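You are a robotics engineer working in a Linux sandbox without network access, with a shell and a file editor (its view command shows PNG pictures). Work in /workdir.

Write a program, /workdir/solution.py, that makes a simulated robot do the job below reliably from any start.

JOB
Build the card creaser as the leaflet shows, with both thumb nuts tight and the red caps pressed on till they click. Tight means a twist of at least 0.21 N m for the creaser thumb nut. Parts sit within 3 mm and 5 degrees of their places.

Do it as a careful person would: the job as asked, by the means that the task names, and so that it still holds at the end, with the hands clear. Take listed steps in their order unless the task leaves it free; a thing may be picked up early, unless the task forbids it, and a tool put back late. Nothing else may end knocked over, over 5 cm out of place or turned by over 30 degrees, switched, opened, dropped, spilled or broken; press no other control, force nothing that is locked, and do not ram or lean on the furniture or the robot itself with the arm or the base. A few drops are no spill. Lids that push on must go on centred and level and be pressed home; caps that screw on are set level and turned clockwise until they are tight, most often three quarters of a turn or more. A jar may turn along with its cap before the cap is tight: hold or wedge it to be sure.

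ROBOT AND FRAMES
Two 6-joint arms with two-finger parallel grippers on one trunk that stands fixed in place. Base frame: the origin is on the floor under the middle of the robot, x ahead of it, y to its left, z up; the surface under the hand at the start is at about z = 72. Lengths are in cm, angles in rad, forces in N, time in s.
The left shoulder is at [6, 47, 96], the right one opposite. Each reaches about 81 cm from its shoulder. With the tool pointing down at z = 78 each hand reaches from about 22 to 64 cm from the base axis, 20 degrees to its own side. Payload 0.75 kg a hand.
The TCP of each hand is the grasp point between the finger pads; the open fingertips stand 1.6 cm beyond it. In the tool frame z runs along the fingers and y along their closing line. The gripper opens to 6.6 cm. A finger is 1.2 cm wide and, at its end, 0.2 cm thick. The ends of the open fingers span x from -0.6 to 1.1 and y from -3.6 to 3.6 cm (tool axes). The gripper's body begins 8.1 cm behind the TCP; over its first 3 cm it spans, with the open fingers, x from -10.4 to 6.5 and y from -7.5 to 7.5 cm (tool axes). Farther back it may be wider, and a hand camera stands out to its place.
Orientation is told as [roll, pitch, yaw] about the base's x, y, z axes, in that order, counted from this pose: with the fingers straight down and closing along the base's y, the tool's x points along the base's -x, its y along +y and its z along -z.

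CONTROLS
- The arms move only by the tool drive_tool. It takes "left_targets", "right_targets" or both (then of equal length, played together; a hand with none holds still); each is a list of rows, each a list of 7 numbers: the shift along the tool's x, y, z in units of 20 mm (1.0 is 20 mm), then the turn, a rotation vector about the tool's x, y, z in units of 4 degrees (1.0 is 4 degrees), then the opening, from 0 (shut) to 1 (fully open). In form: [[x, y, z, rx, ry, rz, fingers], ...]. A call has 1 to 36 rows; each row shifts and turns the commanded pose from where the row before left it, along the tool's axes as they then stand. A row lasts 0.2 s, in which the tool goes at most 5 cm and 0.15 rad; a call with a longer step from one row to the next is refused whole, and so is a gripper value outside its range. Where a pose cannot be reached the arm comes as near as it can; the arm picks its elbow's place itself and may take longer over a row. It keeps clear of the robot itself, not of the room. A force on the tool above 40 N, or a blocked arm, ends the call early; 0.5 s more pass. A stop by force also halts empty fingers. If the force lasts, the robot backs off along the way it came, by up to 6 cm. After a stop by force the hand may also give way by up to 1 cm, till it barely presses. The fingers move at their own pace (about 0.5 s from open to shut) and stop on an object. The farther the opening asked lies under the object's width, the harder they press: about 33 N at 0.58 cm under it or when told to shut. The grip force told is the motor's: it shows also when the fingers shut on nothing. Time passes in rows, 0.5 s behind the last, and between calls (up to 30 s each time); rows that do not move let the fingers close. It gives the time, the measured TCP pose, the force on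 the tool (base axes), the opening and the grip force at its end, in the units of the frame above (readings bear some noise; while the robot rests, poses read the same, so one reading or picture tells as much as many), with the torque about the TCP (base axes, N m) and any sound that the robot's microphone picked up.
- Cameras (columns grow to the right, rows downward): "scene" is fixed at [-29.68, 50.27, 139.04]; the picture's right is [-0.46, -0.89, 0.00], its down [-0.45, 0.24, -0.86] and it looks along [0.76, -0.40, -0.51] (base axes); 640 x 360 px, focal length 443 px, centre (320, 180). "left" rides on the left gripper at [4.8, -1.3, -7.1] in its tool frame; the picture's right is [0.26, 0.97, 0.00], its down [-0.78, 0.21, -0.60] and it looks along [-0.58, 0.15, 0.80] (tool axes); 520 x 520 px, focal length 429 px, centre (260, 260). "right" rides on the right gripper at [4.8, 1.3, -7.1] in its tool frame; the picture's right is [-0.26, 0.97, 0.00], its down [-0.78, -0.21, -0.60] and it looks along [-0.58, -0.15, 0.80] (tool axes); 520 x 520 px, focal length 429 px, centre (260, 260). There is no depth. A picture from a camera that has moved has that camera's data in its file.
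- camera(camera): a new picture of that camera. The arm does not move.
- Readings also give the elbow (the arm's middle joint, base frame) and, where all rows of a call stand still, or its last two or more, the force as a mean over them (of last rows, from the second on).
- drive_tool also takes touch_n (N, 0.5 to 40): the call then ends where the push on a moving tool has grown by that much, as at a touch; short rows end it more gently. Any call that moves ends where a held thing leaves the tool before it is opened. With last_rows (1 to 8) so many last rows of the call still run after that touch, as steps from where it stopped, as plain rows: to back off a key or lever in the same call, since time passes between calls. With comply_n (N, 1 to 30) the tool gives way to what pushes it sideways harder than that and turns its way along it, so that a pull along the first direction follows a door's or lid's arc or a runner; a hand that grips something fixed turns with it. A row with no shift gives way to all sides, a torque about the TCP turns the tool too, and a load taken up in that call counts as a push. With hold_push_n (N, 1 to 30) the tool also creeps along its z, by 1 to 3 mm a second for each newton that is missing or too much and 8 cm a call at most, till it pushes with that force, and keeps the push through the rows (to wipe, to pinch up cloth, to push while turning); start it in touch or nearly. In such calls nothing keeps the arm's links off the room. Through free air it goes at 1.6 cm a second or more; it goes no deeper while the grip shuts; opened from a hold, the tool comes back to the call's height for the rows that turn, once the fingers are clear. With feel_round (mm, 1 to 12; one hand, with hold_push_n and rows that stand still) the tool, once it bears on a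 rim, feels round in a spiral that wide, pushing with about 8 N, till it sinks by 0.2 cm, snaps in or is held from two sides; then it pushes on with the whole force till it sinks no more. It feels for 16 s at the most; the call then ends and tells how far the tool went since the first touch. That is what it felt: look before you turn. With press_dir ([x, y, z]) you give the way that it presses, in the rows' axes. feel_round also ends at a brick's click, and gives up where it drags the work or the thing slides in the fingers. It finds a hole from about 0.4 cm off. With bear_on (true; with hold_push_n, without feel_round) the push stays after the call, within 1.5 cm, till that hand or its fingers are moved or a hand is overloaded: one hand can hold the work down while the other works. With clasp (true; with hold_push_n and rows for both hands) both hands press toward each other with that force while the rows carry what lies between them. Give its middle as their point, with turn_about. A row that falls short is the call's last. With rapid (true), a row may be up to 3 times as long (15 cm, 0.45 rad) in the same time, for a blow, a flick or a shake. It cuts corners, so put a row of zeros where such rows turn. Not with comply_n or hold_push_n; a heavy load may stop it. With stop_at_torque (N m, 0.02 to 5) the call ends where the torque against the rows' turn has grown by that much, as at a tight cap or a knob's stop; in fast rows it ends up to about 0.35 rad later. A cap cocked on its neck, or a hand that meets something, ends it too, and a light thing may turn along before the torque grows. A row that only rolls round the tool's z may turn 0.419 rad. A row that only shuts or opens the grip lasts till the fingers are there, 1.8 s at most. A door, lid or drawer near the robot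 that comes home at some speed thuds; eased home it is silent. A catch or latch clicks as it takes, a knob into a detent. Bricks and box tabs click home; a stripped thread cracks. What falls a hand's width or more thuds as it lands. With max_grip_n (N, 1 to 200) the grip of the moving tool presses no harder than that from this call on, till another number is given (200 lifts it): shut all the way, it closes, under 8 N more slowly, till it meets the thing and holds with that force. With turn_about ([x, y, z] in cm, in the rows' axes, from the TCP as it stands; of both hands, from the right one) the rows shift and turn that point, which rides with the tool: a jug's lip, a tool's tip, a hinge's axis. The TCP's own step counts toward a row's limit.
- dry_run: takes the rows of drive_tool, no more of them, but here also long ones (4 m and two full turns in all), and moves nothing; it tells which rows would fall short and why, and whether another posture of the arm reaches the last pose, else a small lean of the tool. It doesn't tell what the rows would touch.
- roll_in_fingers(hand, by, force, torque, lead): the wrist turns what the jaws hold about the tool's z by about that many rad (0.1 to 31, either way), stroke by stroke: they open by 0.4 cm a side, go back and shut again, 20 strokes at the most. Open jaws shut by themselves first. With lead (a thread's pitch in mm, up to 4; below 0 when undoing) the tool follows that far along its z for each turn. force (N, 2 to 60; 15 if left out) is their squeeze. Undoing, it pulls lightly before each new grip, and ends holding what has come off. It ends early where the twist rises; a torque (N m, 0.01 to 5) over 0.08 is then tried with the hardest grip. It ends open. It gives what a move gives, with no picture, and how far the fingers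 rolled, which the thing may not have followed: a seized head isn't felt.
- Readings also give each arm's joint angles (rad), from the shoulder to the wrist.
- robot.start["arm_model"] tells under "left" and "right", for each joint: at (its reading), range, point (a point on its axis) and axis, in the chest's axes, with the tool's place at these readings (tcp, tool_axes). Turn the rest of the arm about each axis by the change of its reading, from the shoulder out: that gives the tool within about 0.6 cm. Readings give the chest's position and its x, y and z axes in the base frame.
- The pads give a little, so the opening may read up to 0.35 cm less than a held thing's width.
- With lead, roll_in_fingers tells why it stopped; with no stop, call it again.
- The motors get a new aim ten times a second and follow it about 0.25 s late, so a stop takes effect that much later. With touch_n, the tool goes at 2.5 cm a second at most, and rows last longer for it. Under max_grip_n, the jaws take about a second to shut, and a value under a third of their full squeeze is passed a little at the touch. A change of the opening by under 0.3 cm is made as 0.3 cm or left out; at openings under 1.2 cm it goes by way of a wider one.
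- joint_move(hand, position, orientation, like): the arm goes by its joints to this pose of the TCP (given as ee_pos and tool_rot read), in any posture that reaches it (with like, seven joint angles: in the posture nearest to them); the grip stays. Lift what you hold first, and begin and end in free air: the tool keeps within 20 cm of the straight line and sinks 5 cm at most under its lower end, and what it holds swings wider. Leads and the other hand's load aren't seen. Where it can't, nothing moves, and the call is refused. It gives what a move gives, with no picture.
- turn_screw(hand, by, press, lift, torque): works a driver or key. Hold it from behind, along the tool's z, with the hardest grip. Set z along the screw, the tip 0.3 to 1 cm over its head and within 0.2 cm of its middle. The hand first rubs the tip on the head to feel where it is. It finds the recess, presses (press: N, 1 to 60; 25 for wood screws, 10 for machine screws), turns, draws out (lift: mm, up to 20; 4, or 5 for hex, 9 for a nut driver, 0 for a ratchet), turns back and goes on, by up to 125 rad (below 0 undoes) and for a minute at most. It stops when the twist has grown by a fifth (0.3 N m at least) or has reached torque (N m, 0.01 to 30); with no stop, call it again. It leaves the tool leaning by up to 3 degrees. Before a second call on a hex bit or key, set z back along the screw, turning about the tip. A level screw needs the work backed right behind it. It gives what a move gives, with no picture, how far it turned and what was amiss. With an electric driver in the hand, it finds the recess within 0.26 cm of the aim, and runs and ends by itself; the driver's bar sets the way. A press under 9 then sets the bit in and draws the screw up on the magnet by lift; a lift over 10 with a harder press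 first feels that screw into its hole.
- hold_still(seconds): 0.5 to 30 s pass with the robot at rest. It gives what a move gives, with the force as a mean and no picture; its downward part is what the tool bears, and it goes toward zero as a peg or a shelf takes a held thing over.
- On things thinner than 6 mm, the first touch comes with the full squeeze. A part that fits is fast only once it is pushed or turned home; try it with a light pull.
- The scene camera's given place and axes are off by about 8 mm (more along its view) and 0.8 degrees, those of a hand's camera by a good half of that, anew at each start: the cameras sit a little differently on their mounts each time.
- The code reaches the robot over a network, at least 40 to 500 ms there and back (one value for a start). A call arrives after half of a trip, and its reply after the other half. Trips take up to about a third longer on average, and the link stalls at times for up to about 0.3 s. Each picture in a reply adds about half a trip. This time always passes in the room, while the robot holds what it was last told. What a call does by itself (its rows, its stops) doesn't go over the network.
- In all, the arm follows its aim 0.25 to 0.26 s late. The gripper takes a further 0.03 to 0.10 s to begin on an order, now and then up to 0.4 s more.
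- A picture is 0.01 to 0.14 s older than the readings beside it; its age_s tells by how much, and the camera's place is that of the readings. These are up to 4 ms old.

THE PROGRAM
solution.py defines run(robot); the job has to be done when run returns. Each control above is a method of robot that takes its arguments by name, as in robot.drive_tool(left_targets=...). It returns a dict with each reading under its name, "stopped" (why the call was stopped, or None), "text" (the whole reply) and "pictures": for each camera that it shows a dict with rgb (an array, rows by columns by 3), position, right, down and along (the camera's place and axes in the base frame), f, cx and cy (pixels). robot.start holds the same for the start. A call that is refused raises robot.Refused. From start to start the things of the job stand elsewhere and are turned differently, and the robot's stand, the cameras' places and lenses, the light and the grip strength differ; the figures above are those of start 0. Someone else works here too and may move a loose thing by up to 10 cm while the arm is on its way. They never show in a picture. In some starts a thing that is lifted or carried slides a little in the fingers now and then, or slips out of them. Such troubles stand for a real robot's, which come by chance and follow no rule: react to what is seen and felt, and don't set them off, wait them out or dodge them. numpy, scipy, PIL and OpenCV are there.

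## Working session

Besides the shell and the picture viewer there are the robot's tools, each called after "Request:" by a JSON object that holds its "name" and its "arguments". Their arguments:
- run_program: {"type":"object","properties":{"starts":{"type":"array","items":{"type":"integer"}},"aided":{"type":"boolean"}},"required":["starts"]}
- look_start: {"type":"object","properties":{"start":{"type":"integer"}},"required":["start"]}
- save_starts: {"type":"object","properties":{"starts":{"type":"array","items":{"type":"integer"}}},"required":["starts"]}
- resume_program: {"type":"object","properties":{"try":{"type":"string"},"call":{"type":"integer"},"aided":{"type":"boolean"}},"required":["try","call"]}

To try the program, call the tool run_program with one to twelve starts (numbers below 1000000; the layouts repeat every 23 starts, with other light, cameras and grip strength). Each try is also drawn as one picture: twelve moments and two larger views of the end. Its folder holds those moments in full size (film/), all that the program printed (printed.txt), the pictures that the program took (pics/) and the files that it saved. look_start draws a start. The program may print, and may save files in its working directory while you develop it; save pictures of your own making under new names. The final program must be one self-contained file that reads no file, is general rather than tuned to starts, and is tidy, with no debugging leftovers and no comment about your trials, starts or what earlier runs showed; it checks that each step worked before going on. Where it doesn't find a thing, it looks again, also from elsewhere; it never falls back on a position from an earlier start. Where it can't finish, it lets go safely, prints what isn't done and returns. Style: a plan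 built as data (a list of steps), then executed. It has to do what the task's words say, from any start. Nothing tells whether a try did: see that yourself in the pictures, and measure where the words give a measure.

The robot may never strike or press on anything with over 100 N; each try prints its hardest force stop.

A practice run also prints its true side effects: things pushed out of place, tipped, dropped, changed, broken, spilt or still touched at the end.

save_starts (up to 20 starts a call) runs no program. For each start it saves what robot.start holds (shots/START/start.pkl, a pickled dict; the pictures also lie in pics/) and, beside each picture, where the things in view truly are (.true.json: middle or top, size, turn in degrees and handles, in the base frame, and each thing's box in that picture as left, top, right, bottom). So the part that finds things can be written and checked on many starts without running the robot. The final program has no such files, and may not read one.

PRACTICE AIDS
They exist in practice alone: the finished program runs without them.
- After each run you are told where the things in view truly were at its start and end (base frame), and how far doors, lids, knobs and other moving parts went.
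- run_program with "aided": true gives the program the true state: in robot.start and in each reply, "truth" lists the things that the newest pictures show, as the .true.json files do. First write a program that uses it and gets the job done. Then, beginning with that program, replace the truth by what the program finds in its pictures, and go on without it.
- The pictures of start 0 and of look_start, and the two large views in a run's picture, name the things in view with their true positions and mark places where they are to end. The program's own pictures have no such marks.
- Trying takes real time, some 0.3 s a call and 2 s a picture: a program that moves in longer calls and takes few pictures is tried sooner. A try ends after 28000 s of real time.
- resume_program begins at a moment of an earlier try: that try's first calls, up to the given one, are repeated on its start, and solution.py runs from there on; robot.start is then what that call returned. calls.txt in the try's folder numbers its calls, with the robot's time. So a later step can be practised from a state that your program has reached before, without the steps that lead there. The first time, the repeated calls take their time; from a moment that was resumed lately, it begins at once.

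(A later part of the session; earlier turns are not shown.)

Request:
{"name": "run_program", "arguments": {"starts": [123,127,128,129,130,132,133,134,135,136,137,138]}}

```text
start 123: the program ran to its end; ended at 3604 s after 1570 calls; force stops 0; side effects: none; picture: runs/046_start123/film.png
truly, at the start (base frame, cm): steel axle middle [61.0, -21.5, 79.0], turned -90.0 degrees; steel axle middle [61.0, -27.5, 79.0], turned -90.0 degrees; creasing wheel middle [43.0, 25.2, 73.9], turned -93.0 degrees; spacer ring middle [45.3, 33.8, 73.9], turned -43.0 degrees; creasing wheel middle [61.8, 10.6, 73.9], turned -1.0 degrees; spacer ring middle [36.1, 7.0, 73.4], turned 85.0 degrees; creasing wheel middle [43.9, -17.9, 73.9], turned -16.0 degrees; spacer ring middle [36.1, 18.8, 73.4], turned 94.0 degrees; creasing wheel middle [52.9, 34.6, 73.9], turned 83.0 degrees; spacer ring middle [59.7, 18.2, 73.9], turned -163.0 degrees; creasing wheel middle [51.5, 21.5, 73.9], turned -90.0 degrees; spacer ring middle [66.3, 24.0, 73.9], turned 108.0 degrees; post sleeve middle [39.7, -44.8, 73.1], turned 174.0 degrees; post sleeve middle [39.5, -35.2, 76.8], turned -171.0 degrees; bridge plate middle [68.0, -9.6, 73.6], turned -173.0 degrees; feed guide middle [61.0, -34.0, 77.8], turned -90.0 degrees
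truly, at the end (base frame, cm): steel axle middle [50.4, -5.0, 78.9], turned -101.0 degrees; steel axle middle [50.2, -0.6, 78.9], turned -54.0 degrees; creasing wheel middle [50.4, -4.9, 77.1], turned 29.0 degrees; creasing wheel middle [50.3, -0.6, 81.3], turned -42.0 degrees; spacer ring middle [50.4, -4.9, 81.3], turned 91.0 degrees; creasing wheel middle [50.2, -0.6, 75.7], turned 107.0 degrees; creasing wheel middle [50.4, -4.9, 79.9], turned -49.0 degrees; creasing wheel middle [50.2, -0.6, 78.5], turned -55.0 degrees; post sleeve middle [50.6, -10.3, 78.6], turned 84.0 degrees; post sleeve middle [50.0, 4.7, 78.6], turned -6.0 degrees; bridge plate middle [50.3, -2.7, 82.6], turned -88.0 degrees; feed guide middle [45.5, -4.2, 77.7], turned -88.0 degrees; creaser thumb nut middle [50.0, 4.7, 83.9], turned -91.0 degrees; creaser thumb nut middle [50.5, -10.3, 83.9], turned 143.0 degrees; axle cap middle [50.2, -0.6, 84.2], turned -155.0 degrees; axle cap middle [50.4, -5.0, 84.2], turned -162.0 degrees
The left nut is tight: it withstood 0.31 N m.
Setback at the right nut: the creaser isn't where it was.
The right nut is tight: it withstood 0.30 N m.
The left cap has clicked.
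The right cap has clicked.
The creaser is built.

start 127: the program ran to its end; ended at 2983 s after 1257 calls; force stops 0; side effects: none; picture: runs/046_start127/film.png
truly, at the start (base frame, cm): steel axle middle [46.0, -21.5, 79.0], turned -90.0 degrees; steel axle middle [46.0, -27.5, 79.0], turned -90.0 degrees; creasing wheel middle [22.6, 5.4, 73.9], turned 76.0 degrees; spacer ring middle [52.4, 22.3, 73.9], turned -89.0 degrees; creasing wheel middle [22.8, 22.6, 73.9], turned -72.0 degrees; spacer ring middle [44.0, 10.6, 73.9], turned -103.0 degrees; creasing wheel middle [32.6, 11.0, 73.9], turned 94.0 degrees; spacer ring middle [40.6, 32.8, 73.9], turned 85.0 degrees; creasing wheel middle [23.6, 32.7, 73.9], turned 143.0 degrees; spacer ring middle [51.9, -1.4, 73.9], turned 104.0 degrees; creasing wheel middle [53.1, 15.1, 73.7], turned -66.0 degrees; spacer ring middle [53.3, 30.3, 73.4], turned -127.0 degrees; post sleeve middle [25.4, -23.8, 76.8], turned 80.0 degrees; post sleeve middle [28.6, -37.3, 76.8], turned 65.0 degrees; bridge plate middle [46.5, -4.0, 73.7], turned -90.0 degrees; feed guide middle [46.0, -34.0, 77.8], turned -90.0 degrees
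truly, at the end (base frame, cm): creasing wheel middle [35.4, -5.3, 77.1], turned -165.0 degrees; creasing wheel middle [35.5, -0.9, 78.5], turned 1.0 degrees; creasing wheel middle [35.5, -5.3, 79.9], turned -113.0 degrees; creasing wheel middle [35.5, -0.9, 81.3], turned 25.0 degrees; post sleeve middle [35.4, -10.7, 78.6], turned 82.0 degrees; bridge plate middle [35.4, -3.1, 82.6], turned -91.0 degrees; feed guide middle [30.7, -4.3, 77.7], turned -90.0 degrees; creaser thumb nut middle [35.5, 4.3, 83.9], turned -82.0 degrees; creaser thumb nut middle [35.4, -10.7, 83.9], turned 176.0 degrees; axle cap middle [35.5, -5.3, 84.2], turned -37.0 degrees; axle cap middle [35.5, -0.9, 84.2], turned 35.0 degrees; beech axle block middle [45.8, -28.1, 74.6], turned -90.0 degrees; red carton top front flap middle [59.4, 20.0, 91.9], turned to -52.8 degrees (shut 90.0, open 0.0); card creaser leaflet middle [62.4, 57.1, 85.3], turned -63.0 degrees; plain carton top front flap middle [70.0, -31.4, 94.4], turned to 2.0 degrees (shut 90.0, open 0.0)
truly, parts that move: red carton top front flap turns from 90 (shut) to 0 (open) degrees: -52.8 at the start, -52.8 to -52.8 on the way, -52.8 at the end; plain carton top front flap turns from 90 (shut) to 0 (open) degrees: 2 at the start, 2 to 2 on the way, 2 at the end
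Setback at the ring of layer 2: the ring isn't where it was.
The left nut is tight: it withstood 0.34 N m.
The right nut is tight: it withstood 0.35 N m.
The left cap has clicked.
Setback at the right cap: the cap lies otherwise than it seemed to.
Setback at the right cap: the cap lies otherwise than it seemed to.
Setback at the right cap: the cap lies otherwise than it seemed to.
Setback at the right cap: the cap lies otherwise than it seemed to.
Setback at the right cap: the cap lies otherwise than it seemed to.
The right cap has clicked.
The creaser is built.

start 128: the program ran to its end; ended at 2732 s after 1221 calls; force stops 0; side effects: none; picture: runs/046_start128/film.png
truly, at the start (base frame, cm): steel axle middle [56.0, -31.5, 79.0], turned -90.0 degrees; steel axle middle [56.0, -37.5, 79.0], turned -90.0 degrees; creasing wheel middle [38.7, 21.3, 73.9], turned 90.0 degrees; spacer ring middle [62.1, 11.5, 73.9], turned 92.0 degrees; creasing wheel middle [38.0, 11.5, 73.9], turned -90.0 degrees; spacer ring middle [42.2, 2.3, 73.9], turned -144.0 degrees; creasing wheel middle [56.2, 0.4, 73.9], turned 63.0 degrees; spacer ring middle [47.1, 17.5, 73.9], turned -33.0 degrees; creasing wheel middle [48.5, 24.2, 73.9], turned -162.0 degrees; spacer ring middle [50.5, 10.8, 73.9], turned -110.0 degrees; creasing wheel middle [32.8, -12.2, 73.9], turned 21.0 degrees; spacer ring middle [63.7, 20.7, 73.3], turned -179.0 degrees; post sleeve middle [55.6, -50.7, 76.8], turned 170.0 degrees; post sleeve middle [34.4, -21.1, 76.8], turned 66.0 degrees; bridge plate middle [62.4, -16.4, 73.7], turned 141.0 degrees; feed guide middle [56.0, -44.0, 77.8], turned -90.0 degrees
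truly, at the end (base frame, cm): steel axle middle [45.3, -15.2, 78.9], turned -32.0 degrees; steel axle middle [45.2, -10.8, 78.9], turned -34.0 degrees; creasing wheel middle [45.3, -15.2, 79.9], turned 92.0 degrees; creasing wheel middle [45.2, -10.8, 81.3], turned 64.0 degrees; spacer ring middle [45.3, -15.2, 81.3], turned -28.0 degrees; post sleeve middle [45.1, -5.6, 78.6], turned -126.0 degrees; post sleeve middle [45.3, -20.6, 78.6], turned 98.0 degrees; bridge plate middle [45.2, -13.0, 82.6], turned -89.0 degrees; feed guide middle [40.5, -14.4, 77.7], turned -89.0 degrees; creaser thumb nut middle [45.1, -5.5, 83.9], turned 22.0 degrees; creaser thumb nut middle [45.4, -20.5, 83.9], turned 11.0 degrees; axle cap middle [45.2, -10.8, 84.2], turned 61.0 degrees; axle cap middle [45.3, -15.2, 84.2], turned 49.0 degrees; beech axle block middle [55.7, -38.1, 74.6], turned -90.0 degrees
Setback at the ring of layer 5: the ring isn't where it was.
The left nut is tight: it withstood 0.35 N m.
The right nut is tight: it withstood 0.32 N m.
The left cap has clicked.
The right cap has clicked.
The creaser is built.

start 129: the program ran to its end; ended at 2732 s after 1219 calls; force stops 0; side effects: none; picture: runs/046_start129/film.png
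truly, at the start (base frame, cm): steel axle middle [46.0, -21.5, 79.0], turned -90.0 degrees; steel axle middle [46.0, -27.5, 79.0], turned -90.0 degrees; creasing wheel middle [28.0, 30.0, 73.9], turned -90.0 degrees; spacer ring middle [50.8, 28.4, 73.9], turned 152.0 degrees; creasing wheel middle [23.5, 8.0, 73.9], turned -13.0 degrees; spacer ring middle [42.2, 30.5, 73.9], turned -178.0 degrees; creasing wheel middle [32.5, 13.7, 73.9], turned -150.0 degrees; spacer ring middle [53.4, 12.3, 73.4], turned 90.0 degrees; creasing wheel middle [36.5, 30.0, 73.9], turned -90.0 degrees; spacer ring middle [45.6, 14.6, 73.9], turned -70.0 degrees; creasing wheel middle [51.4, 21.2, 73.9], turned 23.0 degrees; spacer ring middle [44.3, 19.5, 73.9], turned 19.0 degrees; post sleeve middle [33.3, -37.6, 76.8], turned -78.0 degrees; post sleeve middle [23.7, 1.3, 76.8], turned -166.0 degrees; bridge plate middle [47.1, -0.2, 73.7], turned -102.0 degrees; feed guide middle [46.0, -34.0, 77.8], turned -90.0 degrees
truly, at the end (base frame, cm): creasing wheel middle [35.6, -0.8, 78.5], turned -19.0 degrees; creasing wheel middle [35.6, -5.2, 79.9], turned 58.0 degrees; creasing wheel middle [35.6, -5.2, 77.1], turned -139.0 degrees; creasing wheel middle [35.6, -0.8, 75.7], turned 19.0 degrees; creasing wheel middle [35.6, -0.8, 81.3], turned -127.0 degrees; post sleeve middle [35.6, -10.4, 78.6], turned -19.0 degrees; post sleeve middle [35.6, 4.6, 78.6], turned 164.0 degrees; bridge plate middle [35.6, -3.0, 82.6], turned -90.0 degrees; feed guide middle [30.8, -4.2, 77.7], turned -90.0 degrees; creaser thumb nut middle [35.6, -10.5, 83.9], turned 111.0 degrees; creaser thumb nut middle [35.6, 4.5, 83.9], turned -167.0 degrees; axle cap middle [35.6, -5.2, 84.2], turned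 -157.0 degrees; axle cap middle [35.6, -0.8, 84.2], turned -17.0 degrees; beech axle block middle [45.9, -28.1, 74.6], turned -90.0 degrees; red carton top front flap middle [59.4, 20.0, 91.9], turned to -52.8 degrees (shut 90.0, open 0.0); plain carton top front flap middle [70.0, -31.4, 94.4], turned to 2.0 degrees (shut 90.0, open 0.0)
truly, parts that move: red carton top front flap turns from 90 (shut) to 0 (open) degrees: -52.8 at the start, -52.8 to -52.8 on the way, -52.8 at the end; plain carton top front flap turns from 90 (shut) to 0 (open) degrees: 2 at the start, 2 to 2 on the way, 2 at the end
Setback at the ring of layer 1: the ring can't be put anywhere as it is held.
The left nut is tight: it withstood 0.28 N m.
The right nut is tight: it withstood 0.30 N m.
The left cap has clicked.
The right cap has clicked.
The creaser is built.

start 130: the program ran to its end; ended at 2855 s after 1283 calls; force stops 0; side effects: none; picture: runs/046_start130/film.png
truly, at the start (base frame, cm): steel axle middle [56.0, -31.5, 79.0], turned -90.0 degrees; steel axle middle [56.0, -37.5, 79.0], turned -90.0 degrees; creasing wheel middle [38.0, 20.0, 73.9], turned -90.0 degrees; spacer ring middle [60.4, 17.0, 73.9], turned 114.0 degrees; creasing wheel middle [33.3, 11.0, 73.9], turned 170.0 degrees; spacer ring middle [41.0, 25.9, 73.4], turned -10.0 degrees; creasing wheel middle [46.3, 3.6, 73.9], turned -29.0 degrees; spacer ring middle [59.1, 7.7, 73.9], turned -148.0 degrees; creasing wheel middle [46.5, 20.0, 73.9], turned -90.0 degrees; spacer ring middle [58.9, 1.9, 73.9], turned 52.0 degrees; creasing wheel middle [50.2, 11.9, 73.9], turned -85.0 degrees; spacer ring middle [31.7, 0.9, 73.4], turned -82.0 degrees; post sleeve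 middle [45.9, -38.1, 76.8], turned 46.0 degrees; post sleeve middle [44.7, -49.3, 76.8], turned -13.0 degrees; bridge plate middle [56.5, -14.0, 73.7], turned -90.0 degrees; feed guide middle [56.0, -44.0, 77.8], turned -90.0 degrees
truly, at the end (base frame, cm): steel axle middle [45.2, -15.1, 78.9], turned -30.0 degrees; steel axle middle [45.2, -10.7, 78.9], turned -33.0 degrees; creasing wheel middle [45.2, -15.1, 79.9], turned -120.0 degrees; creasing wheel middle [45.2, -15.1, 77.1], turned -148.0 degrees; spacer ring middle [45.2, -15.1, 81.3], turned 98.0 degrees; creasing wheel middle [45.1, -10.7, 81.3], turned -175.0 degrees; post sleeve middle [45.0, -5.4, 78.6], turned 142.0 degrees; post sleeve middle [45.4, -20.4, 78.6], turned 39.0 degrees; bridge plate middle [45.1, -13.0, 82.6], turned -89.0 degrees; feed guide middle [40.5, -14.2, 77.7], turned -89.0 degrees; creaser thumb nut middle [45.4, -20.4, 83.9], turned -24.0 degrees; axle cap middle [45.2, -10.7, 84.2], turned 85.0 degrees; beech axle block middle [55.9, -38.0, 74.6], turned -90.0 degrees
Setback at the wheel of layer 3: the wheel isn't in the fingers.
Setback at the wheel of layer 3: the wheel isn't where it was.
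Setback at the bridge: the bridge isn't in the fingers.
The left nut is tight: it withstood 0.28 N m.
The right nut is tight: it withstood 0.33 N m.
The left cap has clicked.
The right cap has clicked.
The creaser is built.

start 132: the program ran to its end; ended at 2587 s after 1199 calls; force stops 0; side effects: none; picture: runs/046_start132/film.png
truly, at the start (base frame, cm): steel axle middle [51.0, -31.5, 79.0], turned -90.0 degrees; steel axle middle [51.0, -37.5, 79.0], turned -90.0 degrees; creasing wheel middle [31.8, 21.3, 73.9], turned 131.0 degrees; spacer ring middle [36.2, 3.9, 73.9], turned -123.0 degrees; creasing wheel middle [28.1, -4.7, 73.9], turned -134.0 degrees; spacer ring middle [41.1, 23.3, 73.9], turned 81.0 degrees; creasing wheel middle [32.7, 11.2, 73.9], turned -61.0 degrees; spacer ring middle [26.6, 3.0, 73.4], turned 176.0 degrees; creasing wheel middle [58.0, 15.7, 73.7], turned -118.0 degrees; spacer ring middle [29.9, -17.9, 73.9], turned -66.0 degrees; creasing wheel middle [51.0, 3.9, 73.9], turned -104.0 degrees; spacer ring middle [58.7, 3.6, 73.3], turned -94.0 degrees; post sleeve middle [27.7, -35.7, 76.8], turned -122.0 degrees; post sleeve middle [44.9, -50.1, 76.8], turned -61.0 degrees; bridge plate middle [57.3, -16.8, 73.7], turned -129.0 degrees; feed guide middle [51.0, -44.0, 77.8], turned -90.0 degrees
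truly, at the end (base frame, cm): creasing wheel middle [40.6, -15.1, 79.9], turned -154.0 degrees; spacer ring middle [40.6, -10.7, 77.1], turned -95.0 degrees; creasing wheel middle [40.6, -10.8, 75.7], turned -121.0 degrees; creasing wheel middle [40.5, -15.1, 77.1], turned -179.0 degrees; creasing wheel middle [40.5, -10.7, 81.3], turned -58.0 degrees; creasing wheel middle [40.6, -10.7, 78.5], turned -125.0 degrees; spacer ring middle [40.6, -15.1, 81.3], turned 99.0 degrees; post sleeve middle [40.5, -20.5, 78.6], turned -97.0 degrees; post sleeve middle [40.6, -5.5, 78.6], turned 4.0 degrees; bridge plate middle [40.5, -13.0, 82.6], turned -90.0 degrees; feed guide middle [35.7, -14.2, 77.7], turned -90.0 degrees; creaser thumb nut middle [40.6, -5.4, 83.9], turned 25.0 degrees; creaser thumb nut middle [40.5, -20.4, 83.9], turned -77.0 degrees; axle cap middle [40.6, -10.7, 84.2], turned -41.0 degrees; axle cap middle [40.6, -15.2, 84.2], turned -15.0 degrees; beech axle block middle [50.8, -38.0, 74.6], turned -90.0 degrees
The left nut is tight: it withstood 0.34 N m.
The right nut is tight: it withstood 0.32 N m.
The left cap has clicked.
The right cap has clicked.
The creaser is built.

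start 133: the program ran to its end; ended at 2896 s after 1241 calls; force stops 0; side effects: none; picture: runs/046_start133/film.png
truly, at the start (base frame, cm): steel axle middle [46.0, -16.5, 79.0], turned -90.0 degrees; steel axle middle [46.0, -22.5, 79.0], turned -90.0 degrees; creasing wheel middle [23.8, 38.4, 73.9], turned -146.0 degrees; spacer ring middle [53.3, 22.7, 73.4], turned 102.0 degrees; creasing wheel middle [24.7, 27.2, 73.9], turned -77.0 degrees; spacer ring middle [45.9, 34.4, 73.9], turned -169.0 degrees; creasing wheel middle [25.4, 18.6, 73.9], turned -159.0 degrees; spacer ring middle [52.3, 33.7, 73.9], turned 43.0 degrees; creasing wheel middle [38.3, 35.6, 73.9], turned 35.0 degrees; spacer ring middle [53.8, 17.6, 73.4], turned -63.0 degrees; creasing wheel middle [38.1, 19.0, 73.9], turned 153.0 degrees; spacer ring middle [21.7, 5.3, 73.4], turned 22.0 degrees; post sleeve middle [46.1, -6.1, 76.8], turned -77.0 degrees; post sleeve middle [47.5, -11.0, 76.8], turned -1.0 degrees; bridge plate middle [52.7, 4.3, 73.7], turned 158.0 degrees; feed guide middle [46.0, -29.0, 77.8], turned -90.0 degrees
truly, at the end (base frame, cm): creasing wheel middle [35.3, 4.3, 81.3], turned 126.0 degrees; creasing wheel middle [35.4, -0.1, 79.9], turned 30.0 degrees; creasing wheel middle [35.3, 4.3, 78.5], turned -65.0 degrees; creasing wheel middle [35.3, 4.3, 75.7], turned 112.0 degrees; creasing wheel middle [35.4, 0.0, 77.1], turned 80.0 degrees; post sleeve middle [35.5, -5.3, 78.6], turned 30.0 degrees; bridge plate middle [35.3, 2.2, 82.6], turned 91.0 degrees; feed guide middle [30.6, 0.8, 77.7], turned -89.0 degrees; creaser thumb nut middle [35.3, 9.6, 83.9], turned -8.0 degrees; creaser thumb nut middle [35.5, -5.4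, 83.9], turned 123.0 degrees; axle cap middle [35.3, 4.3, 84.2], turned -13.0 degrees; axle cap middle [35.4, -0.1, 84.2], turned 125.0 degrees; red carton top front flap middle [59.4, 25.0, 91.9], turned to -52.8 degrees (shut 90.0, open 0.0); beech axle block middle [45.8, -23.2, 74.6], turned -91.0 degrees; card creaser leaflet middle [62.3, 63.6, 85.3], turned -64.0 degrees
truly, parts that move: red carton top front flap turns from 90 (shut) to 0 (open) degrees: -52.8 at the start, -52.8 to -52.8 on the way, -52.8 at the end
The left nut is tight: it withstood 0.40 N m.
The right nut is tight: it withstood 0.33 N m.
The left cap has clicked.
The right cap has clicked.
The creaser is built.

start 134: the program ran to its end; ended at 3427 s after 1497 calls; force stops 0; side effects: none; picture: runs/046_start134/film.png
truly, at the start (base frame, cm): steel axle middle [51.0, -26.5, 79.0], turned -90.0 degrees; steel axle middle [51.0, -32.5, 79.0], turned -90.0 degrees; creasing wheel middle [29.7, 28.9, 73.9], turned 144.0 degrees; spacer ring middle [55.9, 8.4, 73.9], turned -79.0 degrees; creasing wheel middle [33.0, 16.5, 73.9], turned -90.0 degrees; spacer ring middle [50.3, 6.5, 73.9], turned -176.0 degrees; creasing wheel middle [35.4, 9.0, 73.9], turned 51.0 degrees; spacer ring middle [58.4, 0.6, 73.4], turned 79.0 degrees; creasing wheel middle [44.0, 27.3, 73.9], turned 56.0 degrees; spacer ring middle [58.5, 21.0, 73.4], turned -96.0 degrees; creasing wheel middle [41.5, 16.5, 73.9], turned -90.0 degrees; spacer ring middle [25.8, 6.5, 73.4], turned 90.0 degrees; post sleeve middle [56.8, -12.3, 76.8], turned 135.0 degrees; post sleeve middle [28.0, -11.9, 76.8], turned 127.0 degrees; bridge plate middle [51.5, -9.0, 73.7], turned -90.0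 degrees; feed guide middle [51.0, -39.0, 77.8], turned -90.0 degrees
truly, at the end (base frame, cm): steel axle middle [39.3, -10.0, 78.9], turned -47.0 degrees; steel axle middle [38.6, -5.7, 78.9], turned -24.0 degrees; creasing wheel middle [38.6, -5.7, 78.5], turned -71.0 degrees; creasing wheel middle [38.6, -5.8, 81.3], turned -156.0 degrees; spacer ring middle [39.2, -10.0, 81.3], turned -8.0 degrees; creasing wheel middle [39.2, -10.0, 77.1], turned -85.0 degrees; creasing wheel middle [39.2, -10.0, 79.9], turned 22.0 degrees; post sleeve middle [40.1, -15.2, 78.6], turned -166.0 degrees; bridge plate middle [38.9, -7.9, 82.6], turned -81.0 degrees; feed guide middle [34.4, -9.9, 77.7], turned -81.0 degrees; creaser thumb nut middle [40.1, -15.3, 83.9], turned 110.0 degrees; creaser thumb nut middle [37.8, -0.4, 83.9], turned -80.0 degrees; axle cap middle [38.6, -5.7, 84.2], turned -138.0 degrees; axle cap middle [39.3, -10.0, 84.2], turned -159.0 degrees; beech axle block middle [50.9, -33.1, 74.6], turned -90.0 degrees
The left nut is tight: it withstood 0.28 N m.
The right nut is tight: it withstood 0.32 N m.
The left cap has clicked.
The right cap has clicked.
The creaser is built.

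start 135: the program ran to its end; ended at 3407 s after 1507 calls; force stops 0; side effects: none; picture: runs/046_start135/film.png
truly, at the start (base frame, cm): steel axle middle [56.0, -21.5, 79.0], turned -90.0 degrees; steel axle middle [56.0, -27.5, 79.0], turned -90.0 degrees; creasing wheel middle [33.9, 33.1, 73.9], turned 42.0 degrees; spacer ring middle [42.3, 11.5, 73.9], turned -128.0 degrees; creasing wheel middle [36.8, 24.3, 73.9], turned -65.0 degrees; spacer ring middle [59.5, 23.0, 73.9], turned -79.0 degrees; creasing wheel middle [35.1, 12.9, 73.9], turned 93.0 degrees; spacer ring middle [51.4, 16.4, 73.9], turned -90.0 degrees; creasing wheel middle [44.0, 33.1, 73.9], turned -159.0 degrees; spacer ring middle [60.9, 1.2, 73.9], turned -1.0 degrees; creasing wheel middle [60.8, 29.7, 73.9], turned -82.0 degrees; spacer ring middle [46.2, 22.6, 73.9], turned 119.0 degrees; post sleeve middle [60.7, -44.8, 73.1], turned -7.0 degrees; post sleeve middle [61.8, -29.4, 76.8], turned -3.0 degrees; bridge plate middle [63.0, -9.0, 73.6], turned -9.0 degrees; feed guide middle [56.0, -34.0, 77.8], turned -90.0 degrees
truly, at the end (base frame, cm): steel axle middle [45.6, -0.8, 78.9], turned -57.0 degrees; creasing wheel middle [45.6, -0.9, 75.7], turned -172.0 degrees; creasing wheel middle [45.6, -5.3, 79.9], turned 109.0 degrees; creasing wheel middle [45.6, -0.8, 78.5], turned -39.0 degrees; creasing wheel middle [45.6, -0.8, 81.3], turned -173.0 degrees; post sleeve middle [45.5, -10.6, 78.6], turned 6.0 degrees; post sleeve middle [45.6, 4.4, 78.6], turned -4.0 degrees; bridge plate middle [45.5, -3.0, 82.6], turned 90.0 degrees; feed guide middle [40.7, -4.2, 77.7], turned -90.0 degrees; creaser thumb nut middle [45.5, -10.6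, 83.9], turned 127.0 degrees; creaser thumb nut middle [45.6, 4.4, 83.9], turned -46.0 degrees; axle cap middle [45.5, -5.3, 84.2], turned 161.0 degrees; axle cap middle [45.6, -0.8, 84.2], turned -71.0 degrees; beech axle block middle [55.6, -28.3, 74.6], turned -90.0 degrees
Setback at the ring of layer 1: the ring isn't where it was.
Setback at the right sleeve: the sleeve hasn't come to its place.
The left nut is tight: it withstood 0.31 N m.
The right nut is tight: it withstood 0.34 N m.
The left cap has clicked.
Setback at the right cap: the cap lies otherwise than it seemed to.
The right cap has clicked.
The creaser is built.

start 136: the program ran to its end; ended at 4432 s after 1651 calls; force stops 8, the hardest at 53 N; side effects: none; picture: runs/046_start136/film.png
truly, at the start (base frame, cm): steel axle middle [51.0, -21.5, 79.0], turned -90.0 degrees; steel axle middle [51.0, -27.5, 79.0], turned -90.0 degrees; creasing wheel middle [33.6, 32.5, 73.9], turned 145.0 degrees; spacer ring middle [39.2, 11.5, 73.9], turned 131.0 degrees; creasing wheel middle [33.0, 21.5, 73.9], turned -90.0 degrees; spacer ring middle [44.6, 11.4, 73.9], turned -178.0 degrees; creasing wheel middle [43.5, 32.4, 73.9], turned 89.0 degrees; spacer ring middle [48.8, 4.8, 73.9], turned 73.0 degrees; creasing wheel middle [56.4, 22.2, 73.9], turned -2.0 degrees; spacer ring middle [48.7, 18.8, 73.9], turned -98.0 degrees; creasing wheel middle [43.3, 24.6, 73.9], turned 170.0 degrees; spacer ring middle [48.0, -0.3, 73.9], turned 10.0 degrees; post sleeve middle [56.1, 9.1, 76.8], turned 2.0 degrees; post sleeve middle [62.0, -36.7, 73.1], turned 96.0 degrees; bridge plate middle [57.2, -7.7, 73.7], turned -105.0 degrees; feed guide middle [51.0, -34.0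, 77.8], turned -90.0 degrees
truly, at the end (base frame, cm): creasing wheel middle [40.0, -5.5, 79.9], turned 13.0 degrees; creasing wheel middle [40.1, -5.4, 77.1], turned 116.0 degrees; creasing wheel middle [40.0, -1.0, 81.3], turned -126.0 degrees; post sleeve middle [40.0, -10.7, 78.6], turned 111.0 degrees; bridge plate middle [39.7, -3.3, 84.0], turned -88.0 degrees; feed guide middle [50.7, -34.1, 77.8], turned -90.0 degrees; creaser thumb nut middle [29.7, 1.4, 74.0], turned -155.0 degrees; creaser thumb nut middle [43.1, -32.7, 74.0], turned 53.0 degrees; axle cap middle [42.6, -27.2, 74.1], turned 137.0 degrees; axle cap middle [42.0, -15.5, 74.1], turned 144.0 degrees; beech axle block middle [50.8, -28.1, 74.6], turned -90.0 degrees; red carton top front flap middle [64.4, 20.0, 91.9], turned to -52.8 degrees (shut 90.0, open 0.0)
truly, parts that move: red carton top front flap turns from 90 (shut) to 0 (open) degrees: -52.8 at the start, -52.8 to -52.8 on the way, -52.8 at the end
Setback at the wheel of layer 3: the wheel didn't go on.
Setback at the wheel of layer 4: the wheel isn't in the fingers.
Setback at the bridge: the bridge isn't in the fingers.
Setback at the bridge: the right arm was stopped on its way.
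Setback at the bridge: the right arm was stopped on its way.
Setback at the bridge: the right arm was stopped on its way.
Setback at the bridge: the right arm was stopped on its way.
Setback at the bridge: the right arm was stopped on its way.
Setback at the bridge: the right arm was stopped on its way.
Setback at the bridge: the right arm was stopped on its way.
Setback at the bridge: the right arm was stopped on its way.
Stopped because the right arm was stopped on its way. Not done: bridge, left nut, right nut, left cap, right cap, feed guide

start 137: the program ran to its end; ended at 2868 s after 1287 calls; force stops 0; side effects: none; picture: runs/046_start137/film.png
truly, at the start (base frame, cm): steel axle middle [51.0, -16.5, 79.0], turned -90.0 degrees; steel axle middle [51.0, -22.5, 79.0], turned -90.0 degrees; creasing wheel middle [29.7, 36.8, 73.9], turned 139.0 degrees; spacer ring middle [43.1, 40.8, 73.4], turned 16.0 degrees; creasing wheel middle [28.5, 26.4, 73.9], turned 165.0 degrees; spacer ring middle [56.2, 31.8, 73.9], turned -44.0 degrees; creasing wheel middle [58.1, 9.1, 73.7], turned -157.0 degrees; spacer ring middle [41.3, 28.4, 73.9], turned -122.0 degrees; creasing wheel middle [47.7, 27.4, 73.9], turned -91.0 degrees; spacer ring middle [55.7, 19.8, 73.9], turned 102.0 degrees; creasing wheel middle [28.5, 12.5, 73.9], turned 94.0 degrees; spacer ring middle [26.6, 4.5, 73.4], turned -129.0 degrees; post sleeve middle [44.8, -17.6, 76.8], turned -106.0 degrees; post sleeve middle [56.9, -4.3, 76.8], turned 19.0 degrees; bridge plate middle [51.5, 1.0, 73.7], turned -90.0 degrees; feed guide middle [51.0, -29.0, 77.8], turned -90.0 degrees
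truly, at the end (base frame, cm): creasing wheel middle [40.6, -0.1, 79.9], turned -129.0 degrees; creasing wheel middle [40.6, 4.3, 81.3], turned -7.0 degrees; creasing wheel middle [40.6, -0.1, 77.1], turned 157.0 degrees; post sleeve middle [40.6, -5.3, 78.6], turned -75.0 degrees; bridge plate middle [40.5, 2.1, 82.6], turned -90.0 degrees; feed guide middle [35.8, 0.9, 77.7], turned -90.0 degrees; creaser thumb nut middle [40.5, 9.6, 83.9], turned 52.0 degrees; creaser thumb nut middle [40.6, -5.4, 83.9], turned -153.0 degrees; axle cap middle [40.5, -0.1, 84.2], turned 120.0 degrees; axle cap middle [40.6, 4.3, 84.2], turned -175.0 degrees; red carton top front flap middle [64.4, 25.0, 91.9], turned to -52.8 degrees (shut 90.0, open 0.0); beech axle block middle [50.5, -23.3, 74.6], turned -91.0 degrees
truly, parts that move: red carton top front flap turns from 90 (shut) to 0 (open) degrees: -52.8 at the start, -52.8 to -52.8 on the way, -52.8 at the end
Setback at the ring of layer 2: the left arm found no free way.
Setback at the ring of layer 3: the left arm found no free way.
The left nut is tight: it withstood 0.30 N m.
The right nut is tight: it withstood 0.30 N m.
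The left cap has clicked.
The right cap has clicked.
The creaser is built.

start 138: the program ran to its end; ended at 3843 s after 1474 calls; force stops 0; side effects: none; picture: runs/046_start138/film.png
truly, at the start (base frame, cm): steel axle middle [56.0, -26.5, 79.0], turned -90.0 degrees; steel axle middle [56.0, -32.5, 79.0], turned -90.0 degrees; creasing wheel middle [38.0, 25.0, 73.9], turned -90.0 degrees; spacer ring middle [31.7, 27.0, 73.4], turned -179.0 degrees; creasing wheel middle [49.0, 9.6, 73.9], turned 179.0 degrees; spacer ring middle [52.6, -5.0, 73.9], turned 103.0 degrees; creasing wheel middle [33.2, -10.4, 73.9], turned 108.0 degrees; spacer ring middle [59.9, 10.1, 73.9], turned 115.0 degrees; creasing wheel middle [49.1, 27.3, 73.9], turned -161.0 degrees; spacer ring middle [40.6, 6.4, 73.9], turned -33.0 degrees; creasing wheel middle [37.8, 17.1, 73.9], turned -151.0 degrees; spacer ring middle [61.3, 20.3, 73.9], turned -137.0 degrees; post sleeve middle [43.3, -26.6, 76.8], turned -52.0 degrees; post sleeve middle [48.0, -37.8, 76.8], turned -103.0 degrees; bridge plate middle [63.3, -13.2, 73.4], turned -85.0 degrees; feed guide middle [56.0, -39.0, 77.8], turned -90.0 degrees
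truly, at the end (base frame, cm): steel axle middle [44.8, -10.1, 78.9], turned -11.0 degrees; steel axle middle [44.6, -5.7, 78.9], turned -49.0 degrees; creasing wheel middle [44.6, -5.7, 78.5], turned 63.0 degrees; creasing wheel middle [44.7, -5.7, 81.3], turned -178.0 degrees; creasing wheel middle [44.6, -5.7, 75.7], turned 117.0 degrees; spacer ring middle [44.8, -10.1, 81.3], turned 122.0 degrees; creasing wheel middle [44.8, -10.1, 77.1], turned -171.0 degrees; creasing wheel middle [44.8, -10.1, 79.9], turned 97.0 degrees; post sleeve middle [44.4, -0.4, 78.6], turned 44.0 degrees; post sleeve middle [45.1, -15.4, 78.6], turned -39.0 degrees; bridge plate middle [44.8, -7.9, 82.6], turned -87.0 degrees; feed guide middle [40.0, -9.3, 77.7], turned -88.0 degrees; creaser thumb nut middle [45.1, -15.4, 83.9], turned 170.0 degrees; creaser thumb nut middle [44.4, -0.4, 83.9], turned -106.0 degrees; axle cap middle [44.6, -5.7, 84.2], turned -63.0 degrees; axle cap middle [44.8, -10.1, 84.2], turned -53.0 degrees
Setback at the ring of layer 1: the ring isn't where it was.
Setback at the bridge: the bridge isn't in the fingers.
The left nut is tight: it withstood 0.33 N m.
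The right nut is tight: it withstood 0.35 N m.
The left cap has clicked.
The right cap has clicked.
The creaser is built.
```

```bash
cd /workdir; ls runs/046_start136 runs/046_start136/film; ls runs/046_start136/pics | wc -l; wc -l runs/046_start136/calls.txt; grep -n -i "stop\|thud\|click" runs/046_start136/calls.txt | cut -c1-220 | tail -40
```

```text
runs/046_start136:
calls.txt
film
film.png
pics
printed.txt
solution.py

runs/046_start136/film:
00_0s.png
01_78s.png
02_170s.png
03_460s.png
04_792s.png
05_1086s.png
06_1493s.png
07_2081s.png
08_2710s.png
09_3332s.png
10_3924s.png
11_4432s.png
776
1651 runs/046_start136/calls.txt
```

View /workdir/runs/046_start136/film.png

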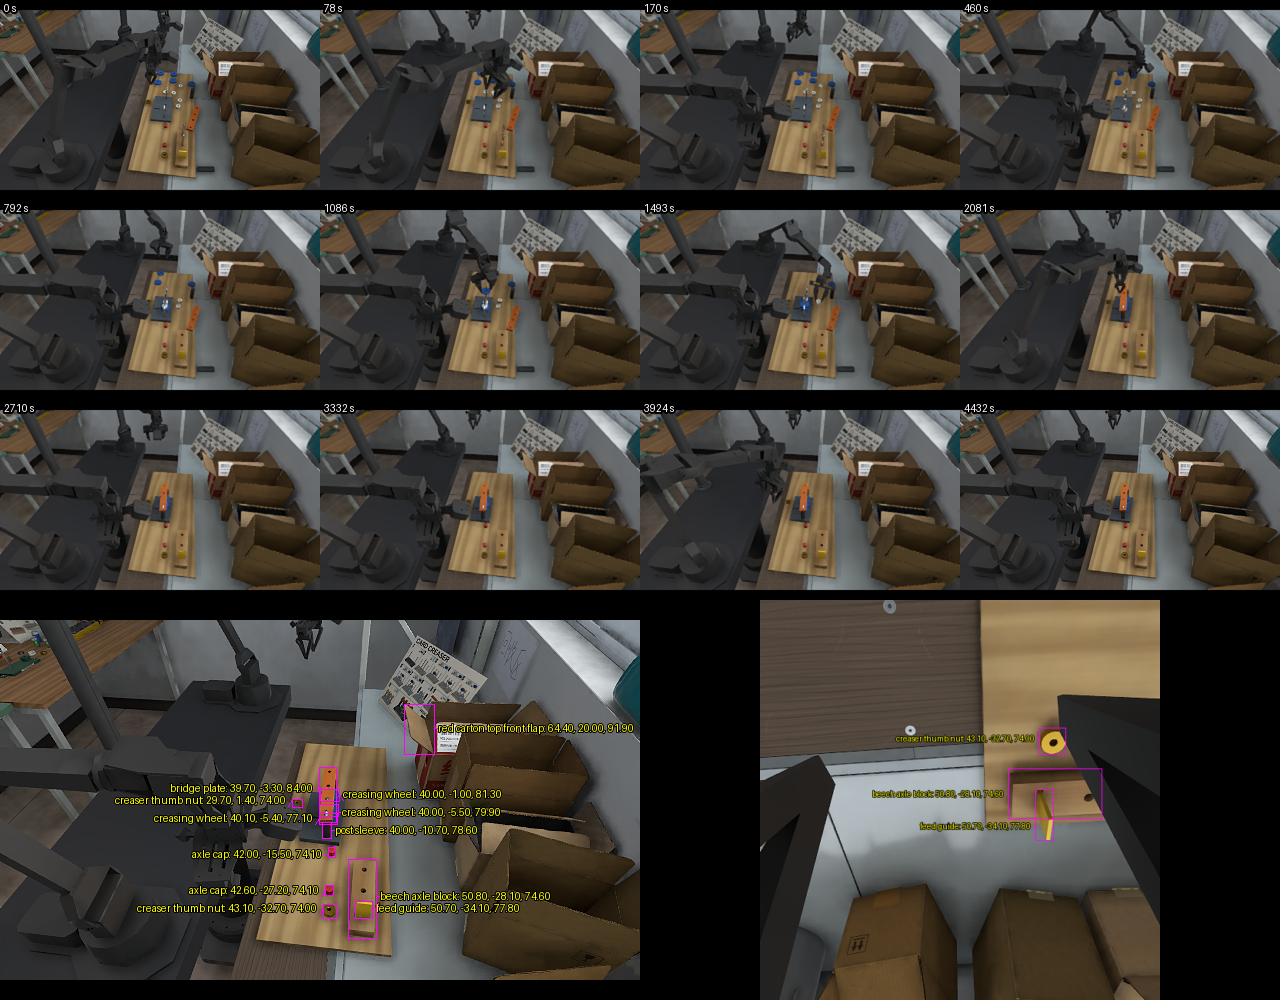

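```bash
cd /workdir; head -5 runs/046_start136/calls.txt | cut -c1-200; cat runs/046_start136/printed.txt | head -30; awk 'NR>=880 && NR<=1130' runs/046_start136/calls.txt | cut -c1-130 | head -260 | awk '{printf "%s | ", $0; if (NR%3==0) print ""}' | cut -c1-330 | head -90
```

```text
1 2.2 s hold_still
2 2.5 s camera
3 5.0 s hold_still
4 5.3 s camera
5 9.2 s drive_tool
Setback at the wheel of layer 3: the wheel didn't go on.
Setback at the wheel of layer 4: the wheel isn't in the fingers.
Setback at the bridge: the bridge isn't in the fingers.
Setback at the bridge: the right arm was stopped on its way.
Setback at the bridge: the right arm was stopped on its way.
Setback at the bridge: the right arm was stopped on its way.
Setback at the bridge: the right arm was stopped on its way.
Setback at the bridge: the right arm was stopped on its way.
Setback at the bridge: the right arm was stopped on its way.
Setback at the bridge: the right arm was stopped on its way.
Setback at the bridge: the right arm was stopped on its way.
Stopped because the right arm was stopped on its way. Not done: bridge, left nut, right nut, left cap, right cap, feed guide
880 2261.9 s drive_tool | 881 2263.2 s hold_still | 882 2263.6 s camera | 
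883 2270.2 s drive_tool | 884 2271.5 s hold_still | 885 2271.8 s camera | 
886 2276.5 s drive_tool | 887 2281.7 s drive_tool | 888 2283.1 s hold_still | 
889 2283.4 s camera | 890 2289.2 s drive_tool | 891 2290.5 s hold_still | 
892 2290.8 s camera | 893 2295.9 s drive_tool | 894 2297.2 s hold_still | 
895 2297.5 s camera | 896 2304.2 s drive_tool | 897 2305.5 s hold_still | 
898 2305.8 s camera | 899 2318.9 s drive_tool | 900 2321.3 s drive_tool | 
901 2322.6 s hold_still | 902 2322.9 s camera | 903 2326.6 s drive_tool | 
904 2327.9 s hold_still | 905 2328.2 s camera | 906 2332.0 s drive_tool | 
907 2337.1 s drive_tool | 908 2338.4 s hold_still | 909 2338.7 s camera | 
910 2342.3 s drive_tool | 911 2343.7 s hold_still | 912 2344.0 s camera | 
913 2346.8 s drive_tool | 914 2350.2 s drive_tool | 915 2351.6 s hold_still | 
916 2351.9 s camera | 917 2355.7 s drive_tool | 918 2357.0 s hold_still | 
919 2357.3 s camera | 920 2362.2 s drive_tool | 921 2367.6 s drive_tool | 
922 2368.9 s hold_still | 923 2369.3 s camera | 924 2372.9 s drive_tool | 
925 2374.2 s hold_still | 926 2374.5 s camera | 927 2393.7 s drive_tool | 
928 2397.5 s drive_tool | 929 2398.9 s hold_still | 930 2399.2 s camera | 
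931 2405.8 s drive_tool | 932 2407.1 s hold_still | 933 2407.4 s camera | 
934 2412.5 s drive_tool | 935 2413.8 s hold_still | 936 2414.1 s camera | 
937 2420.7 s drive_tool | 938 2422.1 s hold_still | 939 2422.4 s camera | 
940 2427.6 s drive_tool | 941 2433.6 s drive_tool | 942 2434.9 s hold_still | 
943 2435.3 s camera | 944 2441.9 s drive_tool | 945 2443.2 s hold_still | 
946 2443.5 s camera | 947 2448.7 s drive_tool | 948 2450.1 s hold_still | 
949 2450.4 s camera | 950 2457.0 s drive_tool | 951 2458.3 s hold_still | 
952 2458.7 s camera | 953 2461.8 s drive_tool | 954 2466.1 s drive_tool | 
955 2467.4 s hold_still | 956 2467.8 s camera | 957 2474.3 s drive_tool | 
958 2475.7 s hold_still | 959 2476.0 s camera | 960 2481.6 s drive_tool | 
961 2482.9 s hold_still | 962 2483.3 s camera | 963 2489.9 s drive_tool | 
964 2491.2 s hold_still | 965 2491.5 s camera | 966 2496.1 s drive_tool | 
967 2501.3 s drive_tool | 968 2502.7 s hold_still | 969 2503.0 s camera | 
970 2508.8 s drive_tool | 971 2510.2 s hold_still | 972 2510.5 s camera | 
973 2515.5 s drive_tool | 974 2516.8 s hold_still | 975 2517.1 s camera | 
976 2523.7 s drive_tool | 977 2525.1 s hold_still | 978 2525.4 s camera | 
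979 2537.2 s drive_tool | 980 2543.1 s drive_tool | 981 2544.4 s hold_still | 
982 2544.7 s camera | 983 2548.4 s drive_tool | 984 2551.8 s drive_tool | 
985 2553.6 s drive_tool | 986 2557.2 s drive_tool | 987 2558.6 s hold_still | 
988 2558.9 s camera | 989 2563.8 s drive_tool | 990 2565.1 s hold_still | 
991 2565.4 s camera | 992 2572.9 s drive_tool | 993 2574.2 s hold_still | 
994 2574.6 s camera | 995 2580.7 s drive_tool | 996 2582.1 s hold_still | 
997 2582.4 s camera | 998 2586.0 s drive_tool | 999 2587.3 s hold_still | 
1000 2587.7 s camera | 1001 2591.7 s drive_tool | 1002 2596.7 s drive_tool | 
1003 2598.0 s hold_still | 1004 2598.3 s camera | 1005 2602.0 s drive_tool | 
1006 2603.3 s hold_still | 1007 2603.6 s camera | 1008 2606.4 s drive_tool | 
1009 2610.1 s drive_tool | 1010 2611.4 s hold_still | 1011 2611.7 s camera | 
1012 2615.5 s drive_tool | 1013 2616.8 s hold_still | 1014 2617.2 s camera | 
1015 2622.0 s drive_tool | 1016 2627.2 s drive_tool | 1017 2628.5 s hold_still | 
1018 2628.9 s camera | 1019 2632.5 s drive_tool | 1020 2633.8 s hold_still | 
1021 2634.1 s camera | 1022 2655.2 s drive_tool | 1023 2659.1 s drive_tool | 
1024 2660.4 s hold_still | 1025 2660.7 s camera | 1026 2667.3 s drive_tool | 
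1027 2668.7 s hold_still | 1028 2669.0 s camera | 1029 2674.0 s drive_tool | 
1030 2675.3 s hold_still | 1031 2675.7 s camera | 1032 2682.3 s drive_tool | 
1033 2683.6 s hold_still | 1034 2683.9 s camera | 1035 2689.1 s drive_tool | 
1036 2695.2 s drive_tool | 1037 2696.5 s hold_still | 1038 2696.8 s camera | 
1039 2703.4 s drive_tool | 1040 2704.8 s hold_still | 1041 2705.1 s camera | 
1042 2710.5 s drive_tool | 1043 2711.8 s hold_still | 1044 2712.1 s camera | 
1045 2718.7 s drive_tool | 1046 2720.1 s hold_still | 1047 2720.4 s camera | 
1048 2723.8 s drive_tool | 1049 2728.0 s drive_tool | 1050 2729.3 s hold_still | 
1051 2729.7 s camera | 1052 2736.3 s drive_tool | 1053 2737.6 s hold_still | 
1054 2737.9 s camera | 1055 2743.6 s drive_tool | 1056 2744.9 s hold_still | 
1057 2745.2 s camera | 1058 2751.8 s drive_tool | 1059 2753.1 s hold_still | 
1060 2753.4 s camera | 1061 2758.1 s drive_tool | 1062 2763.3 s drive_tool | 
1063 2764.6 s hold_still | 1064 2764.9 s camera | 1065 2770.8 s drive_tool | 
1066 2772.1 s hold_still | 1067 2772.4 s camera | 1068 2777.4 s drive_tool | 
1069 2778.7 s hold_still | 1070 2779.1 s camera | 1071 2785.7 s drive_tool | 
1072 2787.0 s hold_still | 1073 2787.3 s camera | 1074 2801.8 s drive_tool | 
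1075 2807.6 s drive_tool | 1076 2808.9 s hold_still | 1077 2809.3 s camera | 
1078 2813.2 s drive_tool | 1079 2816.4 s drive_tool | 1080 2818.3 s drive_tool | 
1081 2821.9 s drive_tool | 1082 2823.2 s hold_still | 1083 2823.6 s camera | 
1084 2828.6 s drive_tool | 1085 2829.9 s hold_still | 1086 2830.2 s camera | 
1087 2837.8 s drive_tool | 1088 2839.2 s hold_still | 1089 2839.5 s camera | 
1090 2846.3 s drive_tool | 1091 2847.6 s hold_still | 1092 2848.0 s camera | 
1093 2851.6 s drive_tool | 1094 2852.9 s hold_still | 1095 2853.2 s camera | 
1096 2857.2 s drive_tool | 1097 2862.3 s drive_tool | 1098 2863.6 s hold_still | 
1099 2863.9 s camera | 1100 2867.6 s drive_tool | 1101 2868.9 s hold_still | 
1102 2869.2 s camera | 1103 2872.0 s drive_tool | 1104 2875.7 s drive_tool | 
1105 2877.0 s hold_still | 1106 2877.3 s camera | 1107 2881.1 s drive_tool | 
1108 2882.4 s hold_still | 1109 2882.8 s camera | 1110 2887.6 s drive_tool | 
1111 2892.8 s drive_tool | 1112 2894.1 s hold_still | 1113 2894.5 s camera | 
1114 2898.1 s drive_tool | 1115 2899.4 s hold_still | 1116 2899.7 s camera | 
1117 2921.8 s drive_tool | 1118 2925.6 s drive_tool | 1119 2926.9 s hold_still | 
1120 2927.3 s camera | 1121 2933.9 s drive_tool | 1122 2935.2 s hold_still | 
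1123 2935.5 s camera | 1124 2940.5 s drive_tool | 1125 2941.9 s hold_still | 
1126 2942.2 s camera | 1127 2948.8 s drive_tool | 1128 2950.1 s hold_still | 
1129 2950.5 s camera | 1130 2955.7 s drive_tool | 
```

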